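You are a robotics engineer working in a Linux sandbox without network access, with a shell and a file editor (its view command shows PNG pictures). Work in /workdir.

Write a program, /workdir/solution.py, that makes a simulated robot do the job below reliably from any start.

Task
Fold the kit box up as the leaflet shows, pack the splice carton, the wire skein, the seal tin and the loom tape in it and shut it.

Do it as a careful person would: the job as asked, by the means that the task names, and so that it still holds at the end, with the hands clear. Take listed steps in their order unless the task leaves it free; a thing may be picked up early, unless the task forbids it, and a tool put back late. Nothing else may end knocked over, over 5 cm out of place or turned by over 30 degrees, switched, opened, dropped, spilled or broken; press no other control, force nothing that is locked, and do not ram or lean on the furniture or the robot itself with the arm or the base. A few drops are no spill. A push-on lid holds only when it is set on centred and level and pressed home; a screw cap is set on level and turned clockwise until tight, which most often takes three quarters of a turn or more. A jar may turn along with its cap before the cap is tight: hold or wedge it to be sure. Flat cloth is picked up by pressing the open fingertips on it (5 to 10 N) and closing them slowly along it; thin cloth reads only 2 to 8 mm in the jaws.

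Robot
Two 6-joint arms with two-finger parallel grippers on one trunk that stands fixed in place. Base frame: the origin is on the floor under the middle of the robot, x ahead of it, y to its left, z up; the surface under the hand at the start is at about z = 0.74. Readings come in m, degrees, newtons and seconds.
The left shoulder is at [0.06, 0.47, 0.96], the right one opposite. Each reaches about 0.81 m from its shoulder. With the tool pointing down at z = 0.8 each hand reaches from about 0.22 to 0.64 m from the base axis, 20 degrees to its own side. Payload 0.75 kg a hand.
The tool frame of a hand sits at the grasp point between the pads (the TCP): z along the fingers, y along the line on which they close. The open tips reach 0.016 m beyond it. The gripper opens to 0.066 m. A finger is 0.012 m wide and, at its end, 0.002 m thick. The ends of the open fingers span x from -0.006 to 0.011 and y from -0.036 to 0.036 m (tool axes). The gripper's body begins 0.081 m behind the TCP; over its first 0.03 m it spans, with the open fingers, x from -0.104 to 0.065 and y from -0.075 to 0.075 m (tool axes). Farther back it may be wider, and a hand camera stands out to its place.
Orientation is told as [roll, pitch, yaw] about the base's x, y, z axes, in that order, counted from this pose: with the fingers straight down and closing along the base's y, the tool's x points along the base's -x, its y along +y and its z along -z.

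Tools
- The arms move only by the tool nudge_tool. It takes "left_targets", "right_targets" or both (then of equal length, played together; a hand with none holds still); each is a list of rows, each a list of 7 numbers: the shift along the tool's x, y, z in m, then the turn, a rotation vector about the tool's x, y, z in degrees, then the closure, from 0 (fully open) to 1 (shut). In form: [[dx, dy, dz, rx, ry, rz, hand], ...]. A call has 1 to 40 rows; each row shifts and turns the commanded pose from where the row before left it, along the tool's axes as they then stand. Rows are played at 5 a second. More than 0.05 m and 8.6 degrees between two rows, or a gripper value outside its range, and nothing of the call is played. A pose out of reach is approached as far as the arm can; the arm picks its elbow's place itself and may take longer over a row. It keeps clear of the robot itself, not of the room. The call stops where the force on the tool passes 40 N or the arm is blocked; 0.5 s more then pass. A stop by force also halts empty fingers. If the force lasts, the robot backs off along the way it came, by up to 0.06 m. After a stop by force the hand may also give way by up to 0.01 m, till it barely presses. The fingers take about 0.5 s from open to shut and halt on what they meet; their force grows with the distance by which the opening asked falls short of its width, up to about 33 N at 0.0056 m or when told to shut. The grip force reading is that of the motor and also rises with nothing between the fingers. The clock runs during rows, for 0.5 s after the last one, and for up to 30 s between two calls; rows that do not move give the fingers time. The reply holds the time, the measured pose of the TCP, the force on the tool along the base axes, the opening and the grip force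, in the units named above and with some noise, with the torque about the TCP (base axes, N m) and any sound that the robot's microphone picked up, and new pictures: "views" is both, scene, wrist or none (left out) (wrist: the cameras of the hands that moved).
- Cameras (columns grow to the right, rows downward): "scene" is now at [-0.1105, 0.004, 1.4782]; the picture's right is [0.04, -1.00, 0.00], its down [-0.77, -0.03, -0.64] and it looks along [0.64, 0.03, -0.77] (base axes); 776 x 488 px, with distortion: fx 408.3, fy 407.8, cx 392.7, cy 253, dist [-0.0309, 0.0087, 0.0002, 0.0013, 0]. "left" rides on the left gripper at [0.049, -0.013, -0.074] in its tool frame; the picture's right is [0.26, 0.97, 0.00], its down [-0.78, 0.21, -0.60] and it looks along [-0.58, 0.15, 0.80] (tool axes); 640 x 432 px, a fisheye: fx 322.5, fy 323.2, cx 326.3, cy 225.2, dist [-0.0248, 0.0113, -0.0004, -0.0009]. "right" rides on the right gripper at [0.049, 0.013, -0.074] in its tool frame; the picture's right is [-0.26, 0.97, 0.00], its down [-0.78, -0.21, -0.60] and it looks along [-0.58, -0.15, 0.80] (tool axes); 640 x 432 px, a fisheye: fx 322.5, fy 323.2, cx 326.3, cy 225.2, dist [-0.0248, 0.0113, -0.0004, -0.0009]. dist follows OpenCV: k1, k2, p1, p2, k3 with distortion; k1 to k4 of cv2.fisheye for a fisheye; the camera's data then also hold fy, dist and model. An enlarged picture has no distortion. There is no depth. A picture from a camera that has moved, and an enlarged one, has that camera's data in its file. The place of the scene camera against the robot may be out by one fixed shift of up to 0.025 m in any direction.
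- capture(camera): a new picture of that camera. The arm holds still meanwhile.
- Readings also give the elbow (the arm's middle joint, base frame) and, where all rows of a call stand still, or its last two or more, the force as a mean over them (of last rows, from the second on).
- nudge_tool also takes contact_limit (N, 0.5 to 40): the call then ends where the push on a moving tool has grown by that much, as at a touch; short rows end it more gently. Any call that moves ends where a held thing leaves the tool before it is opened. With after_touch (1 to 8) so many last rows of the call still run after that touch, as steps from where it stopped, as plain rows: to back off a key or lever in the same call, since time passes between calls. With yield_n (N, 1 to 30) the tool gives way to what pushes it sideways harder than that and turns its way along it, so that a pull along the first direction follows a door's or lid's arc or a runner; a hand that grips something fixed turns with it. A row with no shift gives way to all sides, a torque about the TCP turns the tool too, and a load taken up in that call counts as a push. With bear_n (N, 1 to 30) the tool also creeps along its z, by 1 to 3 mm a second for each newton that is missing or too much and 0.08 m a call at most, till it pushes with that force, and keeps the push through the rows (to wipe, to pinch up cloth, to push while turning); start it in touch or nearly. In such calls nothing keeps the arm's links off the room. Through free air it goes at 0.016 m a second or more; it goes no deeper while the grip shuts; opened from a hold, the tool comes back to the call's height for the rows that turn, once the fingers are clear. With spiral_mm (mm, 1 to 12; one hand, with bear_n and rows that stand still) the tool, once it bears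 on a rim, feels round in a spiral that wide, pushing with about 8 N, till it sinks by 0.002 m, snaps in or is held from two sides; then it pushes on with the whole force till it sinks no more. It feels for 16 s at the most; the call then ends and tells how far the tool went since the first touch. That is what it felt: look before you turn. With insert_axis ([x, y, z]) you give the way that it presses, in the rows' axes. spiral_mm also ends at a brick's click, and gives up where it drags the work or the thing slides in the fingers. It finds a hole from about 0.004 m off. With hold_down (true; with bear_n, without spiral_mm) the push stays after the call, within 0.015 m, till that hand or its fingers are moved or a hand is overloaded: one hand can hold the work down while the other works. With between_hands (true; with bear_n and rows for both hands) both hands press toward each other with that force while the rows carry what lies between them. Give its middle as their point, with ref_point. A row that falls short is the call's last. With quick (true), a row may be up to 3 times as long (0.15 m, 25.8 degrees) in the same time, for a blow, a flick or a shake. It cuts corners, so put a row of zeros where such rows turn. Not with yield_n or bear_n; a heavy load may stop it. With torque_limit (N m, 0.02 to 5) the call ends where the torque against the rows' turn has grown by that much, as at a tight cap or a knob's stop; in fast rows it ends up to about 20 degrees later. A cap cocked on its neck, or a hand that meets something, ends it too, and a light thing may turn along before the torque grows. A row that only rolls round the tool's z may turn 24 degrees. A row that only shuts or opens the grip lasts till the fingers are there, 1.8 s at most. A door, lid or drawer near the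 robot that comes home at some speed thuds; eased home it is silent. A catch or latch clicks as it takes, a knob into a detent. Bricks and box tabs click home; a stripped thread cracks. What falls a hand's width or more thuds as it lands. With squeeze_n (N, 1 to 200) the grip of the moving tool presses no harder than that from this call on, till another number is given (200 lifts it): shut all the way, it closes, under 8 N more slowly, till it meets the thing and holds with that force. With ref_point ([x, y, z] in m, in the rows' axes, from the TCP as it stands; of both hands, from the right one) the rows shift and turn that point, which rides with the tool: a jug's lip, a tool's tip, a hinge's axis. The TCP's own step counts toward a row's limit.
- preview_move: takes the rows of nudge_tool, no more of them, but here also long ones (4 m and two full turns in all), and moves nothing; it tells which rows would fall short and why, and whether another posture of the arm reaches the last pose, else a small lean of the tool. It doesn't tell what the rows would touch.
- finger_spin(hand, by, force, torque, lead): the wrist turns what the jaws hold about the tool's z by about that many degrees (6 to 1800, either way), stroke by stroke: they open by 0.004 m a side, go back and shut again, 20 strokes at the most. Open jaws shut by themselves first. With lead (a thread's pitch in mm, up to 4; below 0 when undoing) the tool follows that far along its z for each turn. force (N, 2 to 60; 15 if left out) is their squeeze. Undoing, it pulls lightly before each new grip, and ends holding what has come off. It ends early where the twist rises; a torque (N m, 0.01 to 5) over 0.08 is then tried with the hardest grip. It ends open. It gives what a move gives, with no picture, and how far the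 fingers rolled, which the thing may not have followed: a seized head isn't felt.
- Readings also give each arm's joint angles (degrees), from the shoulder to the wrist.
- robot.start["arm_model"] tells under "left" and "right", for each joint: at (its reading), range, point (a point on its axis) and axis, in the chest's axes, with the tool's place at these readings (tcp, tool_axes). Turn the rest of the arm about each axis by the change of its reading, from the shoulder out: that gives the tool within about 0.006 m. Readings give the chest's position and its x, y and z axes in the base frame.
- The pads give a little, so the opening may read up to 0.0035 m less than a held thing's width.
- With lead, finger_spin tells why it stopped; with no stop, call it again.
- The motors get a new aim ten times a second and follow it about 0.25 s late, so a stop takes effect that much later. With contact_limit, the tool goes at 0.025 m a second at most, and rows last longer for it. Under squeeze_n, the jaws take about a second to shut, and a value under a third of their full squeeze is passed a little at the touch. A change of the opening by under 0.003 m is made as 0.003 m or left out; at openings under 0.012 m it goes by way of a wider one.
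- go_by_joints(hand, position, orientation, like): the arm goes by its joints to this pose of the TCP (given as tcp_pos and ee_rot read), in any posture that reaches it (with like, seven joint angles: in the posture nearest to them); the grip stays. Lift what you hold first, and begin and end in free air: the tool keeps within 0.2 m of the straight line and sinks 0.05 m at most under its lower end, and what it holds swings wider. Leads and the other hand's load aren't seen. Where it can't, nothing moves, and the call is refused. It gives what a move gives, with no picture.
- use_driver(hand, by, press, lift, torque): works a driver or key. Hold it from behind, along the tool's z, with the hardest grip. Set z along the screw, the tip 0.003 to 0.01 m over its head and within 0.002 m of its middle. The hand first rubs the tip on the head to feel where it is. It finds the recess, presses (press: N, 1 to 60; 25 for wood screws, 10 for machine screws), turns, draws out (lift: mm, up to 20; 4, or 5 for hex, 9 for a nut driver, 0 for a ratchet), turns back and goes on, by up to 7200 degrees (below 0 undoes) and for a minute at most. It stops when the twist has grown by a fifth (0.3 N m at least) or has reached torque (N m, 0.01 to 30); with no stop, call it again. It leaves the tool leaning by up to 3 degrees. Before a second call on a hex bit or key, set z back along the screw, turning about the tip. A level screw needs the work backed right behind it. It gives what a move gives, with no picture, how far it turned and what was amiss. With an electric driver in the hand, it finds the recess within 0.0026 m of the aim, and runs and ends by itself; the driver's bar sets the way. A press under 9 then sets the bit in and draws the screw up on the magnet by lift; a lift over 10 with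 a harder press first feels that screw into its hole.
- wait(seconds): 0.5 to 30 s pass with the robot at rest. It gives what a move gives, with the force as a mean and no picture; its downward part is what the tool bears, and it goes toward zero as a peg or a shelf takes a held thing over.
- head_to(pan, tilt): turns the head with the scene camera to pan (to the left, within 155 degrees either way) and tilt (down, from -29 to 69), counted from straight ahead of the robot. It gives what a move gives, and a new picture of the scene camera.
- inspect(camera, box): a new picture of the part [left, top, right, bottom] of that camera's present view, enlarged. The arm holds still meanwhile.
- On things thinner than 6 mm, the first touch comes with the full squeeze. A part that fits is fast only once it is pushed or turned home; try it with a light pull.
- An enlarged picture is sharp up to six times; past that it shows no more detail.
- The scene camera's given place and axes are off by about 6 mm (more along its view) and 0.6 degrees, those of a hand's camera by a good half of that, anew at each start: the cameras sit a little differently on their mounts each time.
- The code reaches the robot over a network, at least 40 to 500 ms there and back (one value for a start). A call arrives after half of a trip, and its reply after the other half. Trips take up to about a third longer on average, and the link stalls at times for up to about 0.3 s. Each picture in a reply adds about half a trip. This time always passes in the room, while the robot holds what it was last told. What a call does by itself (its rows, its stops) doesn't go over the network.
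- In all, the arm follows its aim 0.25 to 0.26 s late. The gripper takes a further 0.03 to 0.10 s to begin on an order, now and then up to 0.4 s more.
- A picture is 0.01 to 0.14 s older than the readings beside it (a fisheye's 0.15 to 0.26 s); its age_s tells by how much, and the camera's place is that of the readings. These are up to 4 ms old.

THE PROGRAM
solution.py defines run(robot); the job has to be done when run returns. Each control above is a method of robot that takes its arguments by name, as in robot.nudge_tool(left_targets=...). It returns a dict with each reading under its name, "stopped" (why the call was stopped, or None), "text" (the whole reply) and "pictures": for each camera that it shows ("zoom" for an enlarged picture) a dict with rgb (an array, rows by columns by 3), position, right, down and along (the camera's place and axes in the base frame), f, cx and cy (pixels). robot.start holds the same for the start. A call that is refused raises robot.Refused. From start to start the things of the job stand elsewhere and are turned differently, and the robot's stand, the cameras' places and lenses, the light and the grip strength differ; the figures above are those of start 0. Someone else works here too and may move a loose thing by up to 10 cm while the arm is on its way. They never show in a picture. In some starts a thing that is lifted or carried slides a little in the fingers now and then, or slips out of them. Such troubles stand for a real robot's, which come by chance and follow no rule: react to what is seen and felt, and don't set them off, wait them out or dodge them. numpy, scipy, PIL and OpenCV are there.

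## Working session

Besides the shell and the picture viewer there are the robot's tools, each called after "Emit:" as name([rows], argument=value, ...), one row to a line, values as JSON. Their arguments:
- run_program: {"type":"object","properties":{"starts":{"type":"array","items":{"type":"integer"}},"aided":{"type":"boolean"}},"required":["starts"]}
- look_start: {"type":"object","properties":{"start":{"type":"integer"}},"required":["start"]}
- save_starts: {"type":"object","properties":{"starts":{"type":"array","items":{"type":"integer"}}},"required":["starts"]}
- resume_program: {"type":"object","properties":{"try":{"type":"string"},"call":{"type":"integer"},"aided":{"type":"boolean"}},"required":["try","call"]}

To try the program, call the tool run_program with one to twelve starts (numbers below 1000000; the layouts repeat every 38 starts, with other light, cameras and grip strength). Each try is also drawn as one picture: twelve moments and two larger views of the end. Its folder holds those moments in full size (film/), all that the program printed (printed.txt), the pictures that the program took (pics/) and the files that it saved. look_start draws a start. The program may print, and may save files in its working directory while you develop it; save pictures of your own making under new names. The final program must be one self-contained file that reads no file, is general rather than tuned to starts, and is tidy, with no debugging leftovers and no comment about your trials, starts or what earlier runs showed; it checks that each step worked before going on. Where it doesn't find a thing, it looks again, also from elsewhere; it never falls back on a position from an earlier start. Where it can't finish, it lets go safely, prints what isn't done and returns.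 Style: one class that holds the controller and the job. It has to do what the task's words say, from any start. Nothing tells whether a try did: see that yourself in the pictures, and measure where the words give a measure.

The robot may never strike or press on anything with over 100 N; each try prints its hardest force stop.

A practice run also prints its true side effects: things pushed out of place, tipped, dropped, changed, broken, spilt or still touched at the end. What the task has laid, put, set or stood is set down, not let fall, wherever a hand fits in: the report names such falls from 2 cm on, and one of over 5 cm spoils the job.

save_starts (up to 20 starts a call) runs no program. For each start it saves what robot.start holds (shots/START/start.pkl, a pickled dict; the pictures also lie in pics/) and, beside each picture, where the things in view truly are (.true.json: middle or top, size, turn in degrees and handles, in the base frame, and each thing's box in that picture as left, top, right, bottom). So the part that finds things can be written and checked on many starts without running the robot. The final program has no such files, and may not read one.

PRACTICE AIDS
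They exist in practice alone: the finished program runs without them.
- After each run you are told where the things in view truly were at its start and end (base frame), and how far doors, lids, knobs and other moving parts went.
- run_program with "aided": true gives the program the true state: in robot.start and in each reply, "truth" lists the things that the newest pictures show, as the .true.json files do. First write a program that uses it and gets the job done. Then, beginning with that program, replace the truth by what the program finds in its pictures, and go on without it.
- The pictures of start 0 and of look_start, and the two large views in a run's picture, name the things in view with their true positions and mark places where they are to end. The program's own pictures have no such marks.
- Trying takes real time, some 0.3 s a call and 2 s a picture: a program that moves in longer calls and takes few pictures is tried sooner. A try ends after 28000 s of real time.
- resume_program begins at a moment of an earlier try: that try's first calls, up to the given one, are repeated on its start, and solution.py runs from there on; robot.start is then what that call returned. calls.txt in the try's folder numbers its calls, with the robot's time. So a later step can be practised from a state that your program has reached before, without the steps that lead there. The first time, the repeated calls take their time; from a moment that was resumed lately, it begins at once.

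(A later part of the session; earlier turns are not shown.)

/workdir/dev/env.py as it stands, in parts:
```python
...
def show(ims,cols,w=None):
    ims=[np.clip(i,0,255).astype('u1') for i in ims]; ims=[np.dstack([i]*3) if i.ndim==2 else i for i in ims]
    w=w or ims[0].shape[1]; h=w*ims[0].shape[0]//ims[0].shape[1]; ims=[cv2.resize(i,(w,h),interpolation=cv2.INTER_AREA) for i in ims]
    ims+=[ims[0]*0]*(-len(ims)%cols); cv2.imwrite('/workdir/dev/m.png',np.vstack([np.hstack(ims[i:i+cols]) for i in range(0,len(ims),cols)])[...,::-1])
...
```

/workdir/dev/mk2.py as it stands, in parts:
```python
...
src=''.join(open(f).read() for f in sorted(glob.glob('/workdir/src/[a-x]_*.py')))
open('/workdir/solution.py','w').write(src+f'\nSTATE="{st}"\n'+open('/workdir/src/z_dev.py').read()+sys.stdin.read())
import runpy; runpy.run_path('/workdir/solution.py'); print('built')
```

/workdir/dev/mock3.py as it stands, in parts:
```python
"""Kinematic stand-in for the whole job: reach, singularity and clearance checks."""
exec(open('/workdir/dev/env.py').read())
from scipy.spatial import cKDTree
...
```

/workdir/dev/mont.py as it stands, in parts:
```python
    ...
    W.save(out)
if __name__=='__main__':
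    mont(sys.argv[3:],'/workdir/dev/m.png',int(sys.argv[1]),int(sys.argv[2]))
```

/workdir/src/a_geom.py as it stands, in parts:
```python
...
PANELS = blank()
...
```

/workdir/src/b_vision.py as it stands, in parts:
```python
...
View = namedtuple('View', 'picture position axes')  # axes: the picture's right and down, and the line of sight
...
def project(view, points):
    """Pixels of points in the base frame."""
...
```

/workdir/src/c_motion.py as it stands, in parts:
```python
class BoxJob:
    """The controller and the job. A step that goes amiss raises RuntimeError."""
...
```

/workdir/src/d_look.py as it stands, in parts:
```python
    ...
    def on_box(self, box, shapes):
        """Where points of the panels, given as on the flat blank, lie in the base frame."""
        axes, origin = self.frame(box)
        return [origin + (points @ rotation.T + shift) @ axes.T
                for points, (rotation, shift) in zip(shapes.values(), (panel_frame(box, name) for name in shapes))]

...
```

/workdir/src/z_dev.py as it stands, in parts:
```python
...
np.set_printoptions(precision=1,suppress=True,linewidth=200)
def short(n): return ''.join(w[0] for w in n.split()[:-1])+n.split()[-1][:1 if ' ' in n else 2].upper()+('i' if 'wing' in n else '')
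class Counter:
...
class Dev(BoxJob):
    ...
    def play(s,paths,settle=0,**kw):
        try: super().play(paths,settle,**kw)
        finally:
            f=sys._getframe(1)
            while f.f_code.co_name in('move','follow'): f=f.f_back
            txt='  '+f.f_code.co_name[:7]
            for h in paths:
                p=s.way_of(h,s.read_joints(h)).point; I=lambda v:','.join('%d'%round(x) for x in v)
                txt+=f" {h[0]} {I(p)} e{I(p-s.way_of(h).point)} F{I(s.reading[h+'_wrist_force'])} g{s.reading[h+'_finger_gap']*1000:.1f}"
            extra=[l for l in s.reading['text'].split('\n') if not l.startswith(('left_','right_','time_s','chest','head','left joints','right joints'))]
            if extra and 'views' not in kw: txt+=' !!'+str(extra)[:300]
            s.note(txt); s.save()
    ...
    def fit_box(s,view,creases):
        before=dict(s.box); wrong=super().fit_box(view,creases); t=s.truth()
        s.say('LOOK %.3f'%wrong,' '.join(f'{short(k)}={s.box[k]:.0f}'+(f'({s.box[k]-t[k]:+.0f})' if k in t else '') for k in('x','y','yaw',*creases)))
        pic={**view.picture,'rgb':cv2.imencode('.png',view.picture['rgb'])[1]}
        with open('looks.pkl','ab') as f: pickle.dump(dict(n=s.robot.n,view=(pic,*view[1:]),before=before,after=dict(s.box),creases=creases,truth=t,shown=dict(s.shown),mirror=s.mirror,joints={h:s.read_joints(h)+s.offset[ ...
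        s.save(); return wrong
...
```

Emit:
run_program(starts=[23,20,7], aided=true)

```text
start 23: the program ran to its end; ended at 817 s after 370 calls; force stops 1, the hardest at 40 N; side effects: none; picture: runs/083_start23/film.png
truly, at the start (base frame, m): kit box middle [0.432, -0.057, 0.741], turned -1.0 degrees; splice carton middle [0.453, -0.357, 0.75], turned 33.0 degrees; kit box inside top [0.432, -0.056, 0.743], turned -1.0 degrees; wire skein middle [0.481, 0.477, 0.749], turned 26.0 degrees; seal tin middle [0.55, -0.429, 0.749], turned 114.0 degrees; loom tape middle [0.636, -0.446, 0.749], turned 163.0 degrees; kit box left back ear middle [0.319, 0.066, 0.741], turned to 0.0 degrees (shut 90.0, open 0.0); kit box back wall middle [0.435, 0.063, 0.741], turned to -0.0 degrees (shut 90.0, open 0.0); kit box left side middle [0.316, -0.054, 0.741], turned to 0.0 degrees (shut 90.0, open 0.0); kit box inner wall middle [0.427, -0.232, 0.741], turned to 0.0 degrees (shut 90.0, open 0.0); kit box left lid wing middle [0.332, 0.185, 0.741], turned to 0.0 degrees (shut 90.0, open 0.0); kit box wall top middle [0.428, -0.206, 0.741], turned to -0.0 degrees (shut 90.0, open 0.0); kit box lid middle [0.438, 0.179, 0.741], turned to 0.0 degrees (shut 90.0, open 0.0); kit box left front ear middle [0.313, -0.177, 0.741], turned to -0.0 degrees (shut 90.0, open 0.0); kit box front wall middle [0.429, -0.178, 0.741], turned to -0.0 degrees (shut 90.0, open 0.0); kit box right back ear middle [0.55, 0.06, 0.741], turned to 0.0 degrees (shut 90.0, open 0.0)
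truly, at the end (base frame, m): kit box middle [0.396, -0.053, 0.742], turned -6.0 degrees; splice carton middle [0.453, -0.416, 0.75], turned 29.0 degrees; kit box inside top [0.397, -0.052, 0.743], turned -6.0 degrees; wire skein middle [0.636, 0.428, 0.749], turned 28.0 degrees; seal tin middle [0.55, -0.429, 0.749], turned 114.0 degrees; loom tape middle [0.636, -0.446, 0.749], turned 163.0 degrees; kit box inner wall middle [0.383, -0.19, 0.791], turned to 47.3 degrees (shut 90.0, open 0.0); kit box right front ear middle [0.454, -0.154, 0.77], turned to 87.6 degrees (shut 90.0, open 0.0); kit box left front ear middle [0.323, -0.141, 0.768], turned to 87.3 degrees (shut 90.0, open 0.0); kit box front wall middle [0.385, -0.171, 0.752], turned to 25.4 degrees (shut 90.0, open 0.0); kit box wall top middle [0.382, -0.194, 0.765], turned to 32.9 degrees (shut 90.0, open 0.0); kit box right side middle [0.492, -0.063, 0.765], turned to 79.6 degrees (shut 90.0, open 0.0); kit box left side middle [0.303, -0.044, 0.766], turned to 84.5 degrees (shut 90.0, open 0.0); kit box lid middle [0.42, 0.182, 0.741], turned to 0.0 degrees (shut 90.0, open 0.0); kit box right back ear middle [0.475, 0.035, 0.77], turned to 85.3 degrees (shut 90.0, open 0.0); kit box back wall middle [0.408, 0.067, 0.742], turned to -0.0 degrees (shut 90.0, open 0.0)
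truly, parts that move: kit box left back ear turns from 90 (shut) to 0 (open) degrees: 0 at the start, -22.6 to 153.8 on the way, 86.1 at the end; kit box back wall turns from 90 (shut) to 0 (open) degrees: -0 at the start, -9.1 to 4.3 on the way, -0 at the end; kit box left side turns from 90 (shut) to 0 (open) degrees: 0 at the start, 0 to 144.3 on the way, 84.5 at the end; kit box inner wall turns from 90 (shut) to 0 (open) degrees: 0 at the start, -2.1 to 109.2 on the way, 47.3 at the end; kit box left lid wing turns from 90 (shut) to 0 (open) degrees: 0 at the start, 0 to 0.2 on the way, 0.2 at the end; kit box wall top turns from 90 (shut) to 0 (open) degrees: -0 at the start, -2.4 to 76.8 on the way, 32.9 at the end; kit box lid turns from 90 (shut) to 0 (open) degrees: 0 at the start, -0.1 to 0.1 on the way, 0 at the end; kit box left front ear turns from 90 (shut) to 0 (open) degrees: -0 at the start, -23.6 to 150.2 on the way, 87.3 at the end
Trouble in rolling the front wall over its ears: a move was cut short (stopped in row 2 (right hand): the force on the tool passed its limit at 40 N (the readings are from after the stop); the commanded pose is now the measured one).
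Trouble in rolling the front wall over its ears: the front wall does not take its fold.
Trouble in rolling the front wall over its ears: the box does not slide into place.
gave up at 370

start 20: the program ran to its end; ended at 803 s after 371 calls; force stops 1, the hardest at 42 N; side effects: rk box is still touched; picture: runs/083_start20/film.png
truly, at the start (base frame, m): kit box middle [0.363, 0.013, 0.741], turned 20.0 degrees; splice carton middle [0.351, -0.427, 0.75], turned -143.0 degrees; kit box inside top [0.362, 0.015, 0.743], turned 20.0 degrees; wire skein middle [0.363, 0.453, 0.749], turned 68.0 degrees; seal tin middle [0.287, -0.22, 0.749], turned -70.0 degrees; loom tape middle [0.522, -0.259, 0.749], turned 163.0 degrees; kit box back wall middle [0.321, 0.127, 0.741], turned to 0.0 degrees (shut 90.0, open 0.0); kit box inner wall middle [0.422, -0.151, 0.741], turned to 0.0 degrees (shut 90.0, open 0.0); kit box wall top middle [0.413, -0.126, 0.741], turned to 0.0 degrees (shut 90.0, open 0.0); kit box left front ear middle [0.296, -0.141, 0.741], turned to -0.0 degrees (shut 90.0, open 0.0); kit box front wall middle [0.404, -0.1, 0.741], turned to -0.0 degrees (shut 90.0, open 0.0); kit box left back ear middle [0.213, 0.087, 0.741], turned to 0.0 degrees (shut 90.0, open 0.0); kit box left side middle [0.254, -0.026, 0.741], turned to 0.0 degrees (shut 90.0, open 0.0); kit box right back ear middle [0.43, 0.166, 0.741], turned to 0.0 degrees (shut 90.0, open 0.0); kit box right side middle [0.471, 0.053, 0.741], turned to 0.0 degrees (shut 90.0, open 0.0); kit box lid middle [0.282, 0.236, 0.741], turned to 0.0 degrees (shut 90.0, open 0.0)
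truly, at the end (base frame, m): kit box middle [0.363, 0.141, 0.741], turned -18.0 degrees; splice carton middle [0.351, -0.427, 0.75], turned -143.0 degrees; kit box inside top [0.363, 0.143, 0.743], turned -18.0 degrees; wire skein middle [0.606, 0.445, 0.749], turned 81.0 degrees; kit box front wall middle [0.326, 0.028, 0.751], turned to 22.8 degrees (shut 90.0, open 0.0); kit box left front ear middle [0.27, 0.071, 0.769], turned to 84.7 degrees (shut 90.0, open 0.0); kit box inner wall middle [0.322, 0.018, 0.785], turned to 66.8 degrees (shut 90.0, open 0.0); kit box wall top middle [0.318, 0.006, 0.763], turned to 39.0 degrees (shut 90.0, open 0.0); kit box left side middle [0.272, 0.171, 0.765], turned to 82.0 degrees (shut 90.0, open 0.0); kit box right side middle [0.456, 0.11, 0.765], turned to 72.7 degrees (shut 90.0, open 0.0); kit box right back ear middle [0.462, 0.21, 0.772], turned to 84.2 degrees (shut 90.0, open 0.0); kit box back wall middle [0.4, 0.256, 0.741], turned to -0.0 degrees (shut 90.0, open 0.0); kit box left back ear middle [0.312, 0.284, 0.766], turned to 5.3 degrees (shut 90.0, open 0.0); kit box lid middle [0.436, 0.366, 0.741], turned to 0.0 degrees (shut 90.0, open 0.0); kit box lid flap middle [0.471, 0.471, 0.742], turned to 0.0 degrees (shut 90.0, open 0.0); kit box left lid wing middle [0.337, 0.402, 0.742], turned to 0.1 degrees (shut 90.0, open 0.0)
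truly, parts that move: kit box back wall turns from 90 (shut) to 0 (open) degrees: 0 at the start, -5.2 to 0.4 on the way, -0 at the end; kit box inner wall turns from 90 (shut) to 0 (open) degrees: 0 at the start, -1 to 115.6 on the way, 66.8 at the end; kit box wall top turns from 90 (shut) to 0 (open) degrees: 0 at the start, -1 to 70.5 on the way, 39 at the end; kit box left front ear turns from 90 (shut) to 0 (open) degrees: -0 at the start, -19.1 to 151.1 on the way, 84.7 at the end; kit box front wall turns from 90 (shut) to 0 (open) degrees: -0 at the start, -0 to 92 on the way, 22.8 at the end; kit box left back ear turns from 90 (shut) to 0 (open) degrees: 0 at the start, -17.2 to 17 on the way, 5.3 at the end; kit box left side turns from 90 (shut) to 0 (open) degrees: 0 at the start, 0 to 142.4 on the way, 82 at the end; kit box right back ear turns from 90 (shut) to 0 (open) degrees: 0 at the start, -3 to 146.3 on the way, 84.2 at the end
Trouble in rolling the front wall over its ears: the front wall does not take its fold.
Trouble in rolling the front wall over its ears: the front wall does not take its fold.
Trouble in rolling the front wall over its ears: a move was cut short (stopped in row 20 (right hand): the force on the tool passed its limit at 42 N (the readings are from after the stop); the commanded pose is now the measured one).
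gave up at 371

start 7: the program ran to its end; ended at 514 s after 246 calls; force stops 1, the hardest at 40 N; side effects: none; picture: runs/083_start7/film.png
truly, at the start (base frame, m): kit box middle [0.482, 0.149, 0.741], turned 167.0 degrees; splice carton middle [0.591, -0.21, 0.75], turned -167.0 degrees; kit box inside top [0.481, 0.147, 0.743], turned 167.0 degrees; wire skein middle [0.396, 0.413, 0.749], turned 136.0 degrees; seal tin middle [0.525, -0.34, 0.749], turned 68.0 degrees; loom tape middle [0.363, -0.283, 0.749], turned 13.0 degrees; kit box right side middle [0.369, 0.176, 0.741], turned to 0.0 degrees (shut 90.0, open 0.0); kit box right front ear middle [0.398, 0.295, 0.741], turned to -0.0 degrees (shut 90.0, open 0.0); kit box right back ear middle [0.341, 0.059, 0.741], turned to 0.0 degrees (shut 90.0, open 0.0); kit box front wall middle [0.51, 0.267, 0.741], turned to -0.0 degrees (shut 90.0, open 0.0); kit box back wall middle [0.453, 0.032, 0.741], turned to 0.0 degrees (shut 90.0, open 0.0); kit box wall top middle [0.516, 0.293, 0.741], turned to 0.0 degrees (shut 90.0, open 0.0); kit box right lid wing middle [0.323, -0.059, 0.741], turned to 0.0 degrees (shut 90.0, open 0.0); kit box lid flap middle [0.401, -0.189, 0.741], turned to 0.0 degrees (shut 90.0, open 0.0); kit box inner wall middle [0.522, 0.319, 0.741], turned to 0.0 degrees (shut 90.0, open 0.0); kit box lid middle [0.427, -0.081, 0.741], turned to 0.0 degrees (shut 90.0, open 0.0)
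truly, at the end (base frame, m): kit box middle [0.417, 0.048, 0.742], turned 175.0 degrees; splice carton middle [0.606, -0.305, 0.75], turned -164.0 degrees; kit box inside top [0.417, 0.046, 0.743], turned 175.0 degrees; wire skein middle [0.396, 0.413, 0.749], turned 136.0 degrees; seal tin middle [0.652, -0.465, 0.749], turned 40.0 degrees; loom tape middle [0.598, -0.4, 0.749], turned -8.0 degrees; kit box lid middle [0.395, -0.187, 0.741], turned to 0.0 degrees (shut 90.0, open 0.0); kit box inner wall middle [0.434, 0.222, 0.741], turned to 0.0 degrees (shut 90.0, open 0.0); kit box wall top middle [0.432, 0.195, 0.742], turned to -0.0 degrees (shut 90.0, open 0.0); kit box left lid wing middle [0.5, -0.201, 0.742], turned to 0.1 degrees (shut 90.0, open 0.0); kit box front wall middle [0.429, 0.168, 0.742], turned to 0.0 degrees (shut 90.0, open 0.0); kit box back wall middle [0.406, -0.072, 0.742], turned to -0.0 degrees (shut 90.0, open 0.0); kit box right front ear middle [0.334, 0.179, 0.765], turned to -2.8 degrees (shut 90.0, open 0.0); kit box left back ear middle [0.484, -0.054, 0.774], turned to 85.9 degrees (shut 90.0, open 0.0); kit box left front ear middle [0.527, 0.16, 0.765], turned to 6.7 degrees (shut 90.0, open 0.0); kit box right back ear middle [0.319, -0.063, 0.766], turned to 14.0 degrees (shut 90.0, open 0.0)
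truly, parts that move: kit box right side turns from 90 (shut) to 0 (open) degrees: 0 at the start, 0 to 143.9 on the way, 84 at the end; kit box right front ear turns from 90 (shut) to 0 (open) degrees: -0 at the start, -22.6 to 50.8 on the way, -2.8 at the end; kit box right back ear turns from 90 (shut) to 0 (open) degrees: 0 at the start, -21.4 to 16.5 on the way, 14 at the end; kit box front wall turns from 90 (shut) to 0 (open) degrees: -0 at the start, -0 to 0.9 on the way, 0 at the end; kit box back wall turns from 90 (shut) to 0 (open) degrees: 0 at the start, -0.4 to 0.1 on the way, -0 at the end; kit box wall top turns from 90 (shut) to 0 (open) degrees: 0 at the start, -0.1 to 0 on the way, -0 at the end; kit box right lid wing turns from 90 (shut) to 0 (open) degrees: 0 at the start, 0 to 0.1 on the way, 0.1 at the end; kit box lid flap turns from 90 (shut) to 0 (open) degrees: 0 at the start, 0 to 0 on the way, 0 at the end
Trouble in turning the back ears in: a move was cut short (stopped in row 14 (right hand): the force on the tool passed its limit at 40 N (the readings are from after the stop); the commanded pose is now the measured one).
Trouble in turning the back ears in: the box does not slide into place.
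Trouble in rolling the front wall over its ears: the box does not slide into place.
gave up at 246
```

```bash
cd /workdir; cat > dev/tr.sh <<'E'
#!/bin/bash
# tr.sh run_start from to [all]
f=$(ls -d /workdir/runs/*start$1/trace.txt /workdir/runs/$1/trace.txt 2>/dev/null| tail -1)
if [ -z "$4" ]; then awk -v a=${2:-0} -v b=${3:-9999} '$1>=a && $1<=b && ($2 ~ /^[A-Z]/ || /!!/)' $f | cut -c1-${W:-170}; else awk -v a=$2 -v b=$3 '$1>=a && $1<=b' $f | cut -c1-${W:-170}; fi
E
chmod +x dev/tr.sh; dev/tr.sh 23 0 260
```

```text
0 STEP finding the blank t=0
14 CAL edge 294.0 leaflet 642.0 {'left': array([ 1.6, -0.1, -0.1, -2.2,  2. , -3.2]), 'right': array([-0.1, -0.1, -0.1,  3. , -2.6, -1.4])} [ 2.1 -3.4  1.8 -0.2 -0.3  0.4
14 STEP making room t=35
17 THINGS rton [ 460.8 -349.6   34.9] tape [ 646.4 -438.2 -670.7]  tin [ 559.9 -421.8 -645. ] kein [476.4 481.  206.6]
17 DO carry splice carton
18 AIM splice carton [ 461.7 -349.4   34.2] [([0.453, -0.357, 0.75], 33.0)] -> [  30.3 -357.2    6. ] lean 0
26 DO carry wire skein
27 AIM wire skein [475.3 482.7  26.7] [([0.481, 0.477, 0.749], 26.0)] -> [189.2 490.6   6. ] lean 0
35 STEP raising the far side t=70
36 LOOK 0.003 X=436(+4) Y=-51(+7) YA=-1(+1) fS=-1 ffE=2(+2)
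45 LOOK 0.002 X=407(+5) Y=-50(+7) YA=-0(+1) fS=-2 ffE=0(+0)
48 LOOK 0.002 X=407(+4) Y=-50(+7) YA=-0(+1) fS=-2(-2) ffE=0(+0)
48 DO scoop_ear far front ear
58 LOOK 0.002 X=407(+5) Y=-48(+7) YA=0(+1) fS=-2(-2) ffE=20(-0)
58 DO lever_side far side far front ear
65 LOOK 0.001 X=407(+5) Y=-48(+7) YA=0(+1) fS=22(-5) ffE=18(-5)
65 DO push_over far side
76 LOOK 0.002 X=404(+5) Y=-49(+7) YA=-1(+1) fS=82(+2) ffE=4(+0)
77 STEP raising the near side t=161
79 LOOK 0.002 X=404(+4) Y=-49(+7) YA=-1(+1) nS=0 nfE=-2(-2)
88 LOOK 0.002 X=417(+4) Y=-48(+7) YA=0(+1) nS=0 nfE=-0(-0)
91 LOOK 0.002 X=417(+4) Y=-48(+7) YA=0(+1) nS=0(+0) nfE=-2(-2)
91 DO scoop_ear near front ear
101 LOOK 0.002 X=418(+5) Y=-46(+6) YA=-1(+1) nS=-1(-1) nfE=26(+3)
101 DO lever_side near side near front ear
108 LOOK 0.002 X=419(+4) Y=-46(+7) YA=-0(+1) nS=25(-0) nfE=24(+2)
108 DO push_over near side
119 LOOK 0.002 X=420(+5) Y=-46(+6) YA=0(+1) nS=83(-1) nfE=-4(-0)
120 STEP turning the back ears in t=254
122 LOOK 0.002 X=420(+5) Y=-46(+7) YA=0(+1) fS=82 nS=83 ffE=4(-0) nfE=-4(-0) fbE=-1(+0) nbE=-8
131 LOOK 0.002 X=406(+5) Y=-50(+6) YA=-0(+1) fS=82(+3) nS=83 ffE=4(-0) nfE=-4(-0) fbE=-0 nbE=-8
134 LOOK 0.002 X=406(+5) Y=-50(+6) YA=-0(+1) fbE=-0(+1) nbE=-8(+0) fS=82(+3) nS=83(-1)
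134 DO push_ear far back ear
141 LOOK 0.002 X=406(+4) Y=-50(+6) YA=-0(+1) fbE=78(-2) nbE=-8(+0) fS=72(+4) nS=84(-1)
141 DO push_ear far back ear
148 LOOK 0.002 X=406(+5) Y=-50(+6) YA=-0(+1) fbE=84(-2) nbE=-8(+0) fS=70(+4) nS=84(-1)
148 DO push_ear near back ear
155 LOOK 0.002 X=423(+5) Y=-67(+6) YA=-3(+1) fbE=84(-2) nbE=15(+1) fS=70(+5) nS=83(-1)
155 DO push_ear near back ear
162 LOOK 0.003 X=422(+4) Y=-67(+6) YA=-3(+1) fbE=84(-2) nbE=86(-1) fS=70(+4) nS=72(-1)
163 STEP rolling the front wall over its ears t=354
165 LOOK 0.003 X=420(+5) Y=-62(+6) YA=-3(+1) fS=70(+4) nS=72 ffE=4(-0) nfE=-4(-0) fbE=84 nbE=87 fW=0(-0)
174 LOOK 0.002 X=407(+5) Y=-54(+6) YA=-1(+1) fS=70(+4) nS=72 ffE=4(+0) nfE=-4(-0) fbE=85 nbE=87 fW=-0(-0)
177 LOOK 0.002 X=407(+5) Y=-53(+6) YA=-1(+1) ffE=5 nfE=-4(-0) fS=70(+4) nS=72(-1)
177 DO push_ear far front ear
184 LOOK 0.002 X=406(+5) Y=-52(+6) YA=-1(+1) ffE=83(+1) nfE=-3(+0) fS=72(+4) nS=72(-1)
184 DO push_ear near front ear
191 LOOK 0.002 X=406(+5) Y=-52(+6) YA=-1(+1) ffE=83(+1) nfE=89(+4) fS=72(+4) nS=74(-1)
192 LOOK 0.002 X=406(+5) Y=-52(+6) YA=-1(+1) fW=-0(-0) fS=72(+4) nS=74(-1)
192 DO scoop_front
205 LOOK 0.002 X=406(+4) Y=-50(+7) YA=-1(+1) fW=25(+1) fS=72(+4) nS=74(-1)
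205 DO tap_side far side
210 LOOK 0.002 X=407(+4) Y=-50(+6) YA=-1(+1) fW=25(+1) fS=82(+3) nS=74(-1)
210 DO tap_side near side
215 LOOK 0.002 X=407(+4) Y=-50(+6) YA=-1(+1) fW=24(+1) fS=82(+3) nS=84(-1)
215 DO roll_front
220 DO seat_tabs
226 LOOK 0.005 X=408(+5) Y=-49(+6) YA=-1(+1) fW=28(-20) fS=80(+3) nS=81(-2)
226 DO roll_front
232 DO seat_tabs
235   seat_ta r -8,-95,4 e0,0,0 F0,-1,0 g24.8 !!['stops so far: 1, the hardest at 40 N', 'stopped in row 2 (right hand): the force on the tool passed its limit at 40 N (t
235 TROUBLE a move was cut short (stopped in row 2 (right hand): the force on the tool passed its limit at 40 N (the readings are from after the stop); the commanded pose
236 PIC | 
237   let_go l 12,35,38 e13,-16,35 F0,0,-2 g22.0 !!['stops so far: 1, the hardest at 40 N'] | iW=100 X=395
238   withdra l -2,65,130 e8,-8,33 F1,0,-1 g22.0 !!['stops so far: 1, the hardest at 40 N'] | 
239   let_go r -7,-97,4 e1,-1,0 F0,1,-1 g44.3 !!['stops so far: 1, the hardest at 40 N'] | fW=56 wT=42 iW=61 ffE=82 nfE=85 fS=80 nS=85 Y=-53
240   withdra r -5,-96,105 e2,-2,1 F0,0,-2 g44.3 !!['stops so far: 1, the hardest at 40 N'] | fW=51 X=397 Y=-48
241   park l 2,469,253 e-1,-2,11 F0,0,-1 g22.0 r 24,-360,241 e-3,-2,-2 F2,0,-2 g44.3 !!['stops so far: 1, the hardest at 40 N'] | 
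241 STEP rolling the front wall over its ears t=523
242 LOOK 0.003 X=402(+4) Y=-42(+6) YA=-0(+1) fS=82 nS=84 ffE=54(-28) nfE=90(+6) fbE=84 nbE=86 fW=51(+0)
243   approac l 10,43,51 e10,-12,36 F-1,0,1 g0.0 !!['stops so far: 1, the hardest at 40 N'] | 
244   hold l 0,54,10 e0,-1,8 F0,1,2 g0.0 !!['stops so far: 1, the hardest at 40 N'] | 
245 LOOK 0.001 X=402(+4) Y=-42(+6) YA=-0(+1) fW=51(+0) fS=82(+3) nS=84(-1)
245 DO roll_front
246   approac r -1,-175,62 e-1,-2,-2 F-2,-1,1 g0.0 !!['stops so far: 1, the hardest at 40 N'] | 
247   roll_fr r -2,-98,87 e-2,0,0 F-2,-2,1 g0.0 !!['stops so far: 1, the hardest at 40 N'] | 
248   roll_fr r -2,-92,22 e-2,-6,3 F-12,-16,24 g52.9 !!['stops so far: 1, the hardest at 40 N'] | fW=42 iW=66 wT=44 X=399 Y=-52
250   roll_fr r -4,-94,17 e-4,-5,-8 F4,3,18 g40.0 !!['stops so far: 1, the hardest at 40 N'] | fW=33 iW=82 wT=39 ffE=84 fS=84 X=398
251   roll_fr r 2,-89,16 e2,-4,3 F-1,-3,5 g37.1 !!['stops so far: 1, the hardest at 40 N'] | fW=62 iW=103 wT=17 bW=4 nfE=142 ffE=154 nS=91 fS=91 X=405 Y=-42 TI=4
251 DO seat_tabs
252   seat_ta r 0,-95,16 e0,-2,2 F2,3,0 g37.3 !!['stops so far: 1, the hardest at 40 N'] | fW=60 iW=102 wT=18 nfE=134 ffE=144 nS=88 fS=87 X=402 Y=-48
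253   seat_ta r -7,-103,3 e-7,-8,-13 F0,1,10 g38.3 !!['stops so far: 1, the hardest at 40 N'] | fW=62 iW=93 wT=26 bW=-0 ffE=142 X=396 Y=-54 TI=0
254   seat_ta r -4,-107,4 e2,-4,1 F2,2,-2 g66.1 !!['stops so far: 1, the hardest at 40 N'] | fW=50 iW=64 nfE=88 ffE=88 nS=85 fS=80 X=398 Y=-45
255   withdra r -7,-106,72 e0,-3,-1 F1,0,-2 g66.1 !!['stops so far: 1, the hardest at 40 N'] | 
256   park r 28,-370,244 e-3,-4,1 F0,-1,-2 g66.1 !!['stops so far: 1, the hardest at 40 N'] | 
257 LOOK 0.002 X=403(+5) Y=-39(+6) YA=-0(+1) fW=48(-2) fS=84(+4) nS=83(-2)
257 DO roll_front
258   approac r 2,-179,62 e2,-3,2 F-1,-1,0 g0.0 !!['stops so far: 1, the hardest at 40 N'] | 
259   roll_fr r -3,-97,87 e-3,1,0 F-2,-1,1 g0.0 !!['stops so far: 1, the hardest at 40 N'] | 
260   roll_fr r -4,-92,22 e-4,-6,3 F-13,-16,25 g52.7 !!['stops so far: 1, the hardest at 40 N'] | fW=40 wT=33 X=400 Y=-47
```

```bash
cd /workdir; sed -i "s/'left joints','right joints'))/'left joints','right joints','stops so far'))/" src/z_dev.py; dev/tr.sh 23 135 162 a | grep -v park; echo; dev/tr.sh 23 216 226 a; echo; dev/tr.sh 20 | grep -n -i "push_ear\|roll_f\|seat\|scoop_f" | head -12 | tr '\n' ';'; ls -la --time-style=full-iso runs/083_start23/{solution.py,film.png,trace.txt} runs/083_start7/film.png
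```

```text
135   approac l 116,118,35 e-1,-3,2 F0,0,0 g0.0 | 
136   push_ea l 81,69,41 e5,3,2 F-3,4,0 g0.0 | fbE=142 fS=68
138   push_ea l 82,123,41 e1,-1,2 F-2,3,1 g0.0 | fbE=80
139   withdra l 82,124,120 e2,0,2 F0,0,-2 g0.0 | 
141 LOOK 0.002 X=406(+4) Y=-50(+6) YA=-0(+1) fbE=78(-2) nbE=-8(+0) fS=72(+4) nS=84(-1)
141 DO push_ear far back ear
142   approac l 81,117,43 e0,-2,2 F0,0,2 g0.0 | 
143   push_ea l 87,69,42 e4,3,1 F-5,3,1 g0.0 | fbE=148 fS=66
145   push_ea l 87,124,41 e0,0,1 F-3,2,0 g0.0 | fbE=86
146   withdra l 89,125,121 e2,1,2 F1,0,-1 g0.0 | 
148 LOOK 0.002 X=406(+5) Y=-50(+6) YA=-0(+1) fbE=84(-2) nbE=-8(+0) fS=70(+4) nS=84(-1)
148 DO push_ear near back ear
149   approac l -118,119,37 e2,1,3 F1,0,2 g0.0 | 
150   push_ea l -54,96,38 e21,30,0 F-9,28,14 g0.0 | nbE=28 fW=2 bW=-9 nS=109 X=418 Y=-72 YA=-4 TI=2
152   push_ea l -78,123,40 e1,0,2 F3,-3,-2 g0.0 | nbE=13 nS=84 bW=0 TI=0
153   withdra l -80,125,119 e-1,2,2 F0,0,-1 g0.0 | 
155 LOOK 0.002 X=423(+5) Y=-67(+6) YA=-3(+1) fbE=84(-2) nbE=15(+1) fS=70(+5) nS=83(-1)
155 DO push_ear near back ear
156   approac l -107,124,38 e1,-1,3 F0,0,1 g0.0 | 
157   push_ea l -79,63,40 e-4,-3,1 F-1,4,1 g0.0 | nbE=154 nS=74
159   push_ea l -79,123,39 e1,-1,1 F2,-4,-2 g0.0 | nbE=87
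160   withdra l -80,123,120 e-1,0,2 F0,0,-2 g0.0 | 
162 LOOK 0.003 X=422(+4) Y=-67(+6) YA=-3(+1) fbE=84(-2) nbE=86(-1) fS=70(+4) nS=72(-1)

216   approac r 2,-200,29 e2,0,3 F-2,-2,1 g0.0 | 
217   roll_fr r 3,-100,87 e3,-1,0 F-1,-3,2 g0.0 | iW=6 wT=7 fW=83 ffE=88 nfE=88
218   roll_fr r 3,-94,22 e3,-8,2 F-11,-16,23 g52.9 | fW=37 wT=1 iW=0 ffE=82 nfE=85
219   roll_fr r 2,-98,16 e2,-9,-9 F6,-1,18 g38.0 | fW=35
220   roll_fr r 5,-91,12 e5,-6,-2 F-2,-3,2 g28.4 | fW=81 wT=4 iW=3 ffE=87 nfE=88 nS=83 fS=78
220 DO seat_tabs
221   seat_ta r 6,-95,12 e6,-2,-2 F4,4,1 g2.0 | fW=89 wT=-2 iW=-2 ffE=89 nfE=89 X=404 Y=-55
222   seat_ta r 6,-96,13 e1,-1,0 F-1,0,25 g2.9 | fW=86 wT=0 iW=0
223   seat_ta r 11,-96,13 e5,-1,1 F0,1,-2 g65.9 | fW=65 ffE=82 nfE=85
224   withdra r 9,-98,82 e3,-2,-1 F1,0,-2 g65.7 | iW=2 wT=2 fW=67
225   park r 33,-357,246 e1,-1,3 F1,0,-2 g65.7 | fW=47
226 LOOK 0.005 X=408(+5) Y=-49(+6) YA=-1(+1) fW=28(-20) fS=80(+3) nS=81(-2)
226 DO roll_front

34:132 DO push_ear far back ear;36:139 DO push_ear far back ear;38:146 DO push_ear far back ear;40:153 DO push_ear near back ear;46:175 DO push_ear far front ear;48:182 DO push_ear near front ear;51:190 DO scoop_front;57:213 DO roll_front;58:218 DO seat_tabs;60:224 DO roll_front;61:229 DO seat_tabs;63:235 DO roll_front;-rw-r--r-- 1 agent agent 1593266 1970-01-01 00:00:00.000000000 +0000 runs/083_start23/film.png
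-rw-r--r-- 1 agent agent   78368 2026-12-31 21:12:30.745771360 +0000 runs/083_start23/solution.py
-rw-r--r-- 1 agent agent   30029 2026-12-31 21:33:01.801900668 +0000 runs/083_start23/trace.txt
-rw-r--r-- 1 agent agent 1605033 1970-01-01 00:00:00.000000000 +0000 runs/083_start7/film.png
```

```bash
cd /workdir; sed -i "s/ !!\['stops so far: [0-9]*, the hardest at [0-9]* N'\]//" runs/083*/trace.txt; W=130 dev/tr.sh 7 14 246 | grep -v "STEP" | awk '$1<60 || $1>150 || /DO/' | sed 's/LOOK 0.00[0-9]//' | head -48; dev/tr.sh 7 169 176 a; dev/tr.sh 20 214 224 a
```

```text
14 CAL edge 288.0 leaflet 633.0 {'left': array([ 0.9,  0. ,  0.2, -0.8,  1.7, -0.1]), 'right': array([ 0.2, -0.1,  0.1,  0.9,  0.1
17 THINGS rton [ 588.2 -206.4   15.9] tape [ 361.1 -279.3  585.6]  tin [ 523.9 -336.8  622.5] kein [388.7 413.3 -42.1]
17 DO carry splice carton
18 AIM splice carton [ 589.4 -205.8   13.3] [([0.591, -0.21, 0.75], -167.0)] -> [231.  409.6   6. ] lean 7
26 DO carry loom tape
27 AIM loom tape [ 361.  -279.7 -352.5] [([0.363, -0.283, 0.749], 13.0)] -> [244.1 505.1   6. ] lean 0
35 DO carry seal tin
36 AIM seal tin [ 524.5 -335.4 -510. ] [([0.525, -0.34, 0.749], 68.0)] -> [311.7 557.1   6. ] lean 7
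45  X=478(-4) Y=151(+2) YA=-13(+0) fS=-2(-2) ffE=0(+0)
54  X=414(-3) Y=72(+2) YA=-5(+0) fS=-2 ffE=-0(-0)
66 DO scoop_ear far front ear
76 DO lever_side far side far front ear
83 DO push_over far side
109 DO scoop_ear near front ear
118 DO lever_side near side near front ear
125 DO push_over near side
151  X=398(-3) Y=50(+3) YA=-0(+0) fbE=-0(+1) nbE=-8(+1) fS=82(+3) nS=82(-2)
151 DO push_ear far back ear
158  X=398(-3) Y=50(+2) YA=-0(+0) fbE=79(-0) nbE=-8(+0) fS=72(+4) nS=82(-1)
158 DO push_ear far back ear
165  X=398(-3) Y=50(+2) YA=-0(+0) fbE=86(-0) nbE=-8(+0) fS=71(+5) nS=82(-1)
165 DO push_ear near back ear
167   push_ea r -49,99,41 e0,0,0 F-1,-1,0 g0.0 !!['stops so far: 1, the hardest at 40 N', 'stopped in row 14 (right hand): the for
167 TROUBLE a move was cut short (stopped in row 14 (right hand): the force on the tool passed its limit at 40 N (the readings are
168 PIC | 
174  X=432(-3) Y=88(+2) YA=2(+0) fS=70 nS=83(-1) ffE=7(+0) nfE=-2(+0) fbE=86 nbE=15
175  X=432(-3) Y=88(+3) YA=3(+0) fS=70 nS=83(-1) ffE=6(-0) nfE=-2(+0) fbE=86 nbE=15
184  X=413(-3) Y=60(+2) YA=-2(+0) fS=70 nS=83 ffE=7(+0) nfE=-3(-0) fbE=86 nbE=15
193  X=407(-2) Y=52(+2) YA=-3(+0) fS=71 nS=82 ffE=8(+1) nfE=-4(-2) fbE=86 nbE=15
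200 TROUBLE the box does not slide into place
201 PIC | 
207  X=406(-3) Y=52(+2) YA=-3(+0) fS=70 nS=82 ffE=7(+0) nfE=-2(+0) fbE=86 nbE=16
210  X=406(-3) Y=52(+2) YA=-3(+0) fbE=86(-0) nbE=16(+2) fS=70(+4) nS=82(-1)
210 DO push_ear near back ear
217  X=441(-3) Y=71(+2) YA=-0(+0) fbE=86(-0) nbE=91(+77) fS=70(+4) nS=83(-1)
220  X=441(-3) Y=71(+3) YA=-0(+0) fS=70 nS=83 ffE=7(+0) nfE=-2(+0) fbE=86 nbE=15(+1) fW=-1(-1)
229  X=420(-3) Y=54(+3) YA=-5(+0) fS=70 nS=82 ffE=8(+1) nfE=-3(-0) fbE=86 nbE=15 fW=-0(-0)
238  X=414(-3) Y=50(+2) YA=-5(+0) fS=70 nS=83 ffE=8(+1) nfE=-3(-0) fbE=86 nbE=15 fW=-0(-0)
245 TROUBLE the box does not slide into place
246 PIC | 
169   let_go r -49,99,41 e0,0,0 F-1,0,-1 g22.0 | nS=90 X=440 Y=84
170   withdra r -49,109,140 e0,2,0 F-1,-1,-2 g22.0 | nS=84 nbE=14
171   let_go l 36,-60,28 e37,-10,26 F0,-1,-2 g22.0 | X=436
172   withdra l 19,-88,121 e30,-13,24 F0,0,-2 g22.0 | 
173   park l 18,-391,250 e3,-19,10 F-2,0,-1 g22.0 r 25,467,239 e-2,2,-3 F0,-1,-1 g22.0 | 
173 STEP turning the back ears in t=367
174 LOOK 0.001 X=432(-3) Y=88(+2) YA=2(+0) fS=70 nS=83(-1) ffE=7(+0) nfE=-2(+0) fbE=86 nbE=15
175 LOOK 0.000 X=432(-3) Y=88(+3) YA=3(+0) fS=70 nS=83(-1) ffE=6(-0) nfE=-2(+0) fbE=86 nbE=15
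176   approac l 27,-175,37 e27,-10,22 F1,0,1 g0.0 | 
214   approac r 2,-200,25 e2,1,3 F-2,-1,2 g0.0 | 
215   roll_fr r 0,-99,89 e0,0,2 F-2,-4,1 g0.0 | iW=6 wT=6 fW=85 ffE=88 nfE=89 fS=78
216   roll_fr r 2,-93,22 e2,-7,3 F-8,-12,17 g52.9 | fW=34 wT=1 iW=0 ffE=80 nfE=85 Y=-48
217   roll_fr r -2,-98,16 e-2,-9,-10 F5,1,12 g37.8 | 
218   roll_fr r 0,-84,22 e0,1,8 F-6,-6,16 g29.9 | fW=86 ffE=88 nfE=89
218 DO seat_tabs
219   seat_ta r 4,-94,20 e4,-1,6 F2,0,2 g2.2 | fW=90 wT=-1 nS=81 fS=76 X=383 Y=-47
220   seat_ta r 0,-97,14 e-4,-3,-7 F5,5,7 g4.0 | fW=83 wT=2
221   seat_ta r 1,-99,14 e1,-3,0 F2,2,-2 g65.9 | fW=63 nfE=85 ffE=81
222   withdra r 0,-99,83 e0,-2,0 F1,0,-3 g65.9 | iW=2 fW=66
223   park r 42,-371,244 e-1,-1,2 F0,0,-1 g65.9 | fW=46
224 LOOK 0.004 X=390(+7) Y=-48(-1) YA=1(+0) fW=26(-20) fS=80(+4) nS=80(-1)
224 DO roll_front
```

```bash
cd /workdir; dev/tr.sh 7 46 63 a | grep -v "park\|withd"; cat > dev/looks.py <<'E'
exec(open('/workdir/dev/env.py').read())
exec([l for l in open('/workdir/src/z_dev.py') if l.startswith('def short')][0])
class R: start=pickle.load(open('/workdir/shots/23/start.pkl','rb'))
j=BoxJob(R)
def looks(pat):
    for p in sorted(glob.glob(f'/workdir/runs/{pat}/looks.pkl')):
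        f=open(p,'rb')
        while f.peek(1):
            e=pickle.load(f); e['run']=p.split('/')[-2].replace('start',''); yield e
def view(e): return View({**e['view'][0],'rgb':cv2.imdecode(e['view'][0]['rgb'],1)},*e['view'][1:])
def refit(e,creases=None):
    j.mirror=e['mirror']; j.box=dict(e['before']); j.read_joints=lambda h:e['joints'][h]; v=view(e); t=time.time(); w=j.fit_box(v,creases or e['creases']); T={**e['shown'],**e['truth']}
    return v,f"{e['run']}/{e['n']} %.3f %.1fs "%(w,time.time()-t)+' '.join(f'{short(k)}={j.box[k]:.0f}'+(f"({j.box[k]-T[k]:+.0f}{'' if k in e['truth'] else '?'})" if k in T else '') for k in('x','y','yaw',*(creases or e['creases'])))
def draw(v,box):
    im=v.picture['rgb'].copy()
    for p in j.on_box(box,{k:p.outline for k,p in PANELS.items()}): cv2.polylines(im,[(project(v,p)*16).astype('i4')],True,(0,255,255),1,cv2.LINE_AA,4)
    return im
def pad(im,h=440,w=776):
    k=min(h/im.shape[0],w/im.shape[1]); im=cv2.resize(im,None,fx=k,fy=k,interpolation=cv2.INTER_AREA)[:h,:w]; return np.pad(im,((0,h-im.shape[0]),(0,w-im.shape[1]),(0,0)))
if __name__=='__main__' and len(sys.argv)>1:
    import os; ims=[]
    for a in sys.argv[1:]:
        r,n=a.split('/'); r=r.replace('_','_start')
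        for e in looks(r):
            if str(e['n']) in n.split(','):
                v,t=refit(e,eval(os.environ.get('CR','None'))); print(t); ims.append(pad(v.picture['rgb'] if os.environ.get('RAW') else draw(v,j.box)))
    show(ims,min(len(ims),2 if len(ims)<5 else 3),640 if len(ims)<5 else 500)
E
python3 dev/looks.py 083_7/217; CR="FRONT+SIDES" python3 dev/looks.py 083_20/224,235 083_23/226,242,257
```

```text
46   approac l -1,-164,15 e-1,1,0 F0,1,1 g0.0 | 
47   hold l -1,-163,2 e-1,2,-1 F2,0,9 g0.0 | 
48   approac r 29,208,16 e-1,-2,2 F1,0,0 g0.0 | 
49   hold r 30,208,4 e0,-2,1 F4,5,8 g0.0 | 
50   centre_ l 3,-171,2 e3,-6,0 F4,0,4 g0.0 r 28,207,3 e-2,-3,0 F3,3,3 g0.0 | X=417 Y=70 YA=-5
54 LOOK 0.001 X=414(-3) Y=72(+2) YA=-5(+0) fS=-2 ffE=-0(-0)
55   approac l 0,-163,16 e0,2,1 F0,0,2 g0.0 | 
56   hold l -1,-163,2 e-1,2,-1 F2,-2,10 g0.0 | 
57   approac r 30,209,16 e0,-1,2 F1,0,1 g0.0 | 
58   hold r 29,210,3 e-1,0,0 F1,0,12 g0.0 | 
59   centre_ l 4,-169,2 e4,-4,0 F3,0,2 g0.0 r 27,207,3 e-3,-3,0 F2,3,4 g0.0 | X=402 Y=55 YA=-2
63 LOOK 0.001 X=399(-3) Y=56(+2) YA=-2(+0) fS=-2 ffE=-0(-0)
083_7/217 0.001 0.5s X=441(-3) Y=71(+2) YA=-0(+0) fbE=86(-0) nbE=91(+77) fS=70(+4) nS=83(-1)
083_20/224 0.002 0.7s X=390(+7) Y=-48(-1) YA=1(+0) fW=38(-8) wT=-12(-13) iW=37(+35?) fS=80(+4) nS=80(-1)
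083_20/235 0.003 0.6s X=392(+7) Y=-47(-1) YA=1(+0) fW=35(-13) wT=-12(-13) iW=44(+42?) fS=80(+4) nS=78(-2)
083_23/226 0.005 0.6s X=408(+5) Y=-48(+6) YA=-1(+1) fW=34(-12) wT=-12(-13) iW=45(+43?) fS=80(+3) nS=81(-2)
083_23/242 0.003 0.6s X=402(+4) Y=-41(+7) YA=-0(+1) fW=50(-0) wT=57(+16) iW=46(-15) fS=82(+3?) nS=84(-1?)
083_23/257 0.002 0.6s X=403(+5) Y=-39(+6) YA=-0(+1) fW=50(+0) wT=41(+15?) iW=50(-14) fS=83(+3) nS=83(-2)
```

```bash
cd /workdir; python3 dev/looks.py 083_7/217 083_23/226 >/dev/null; cp dev/m.png /tmp/a.png; RAW=1 python3 dev/looks.py 083_23/226,242 >/dev/null; python3 -c "
import cv2,numpy as np; cv2.imwrite('dev/m.png',np.vstack([cv2.imread('/tmp/a.png'),cv2.imread('dev/m.png')]))"
```

```text
(no output)
```

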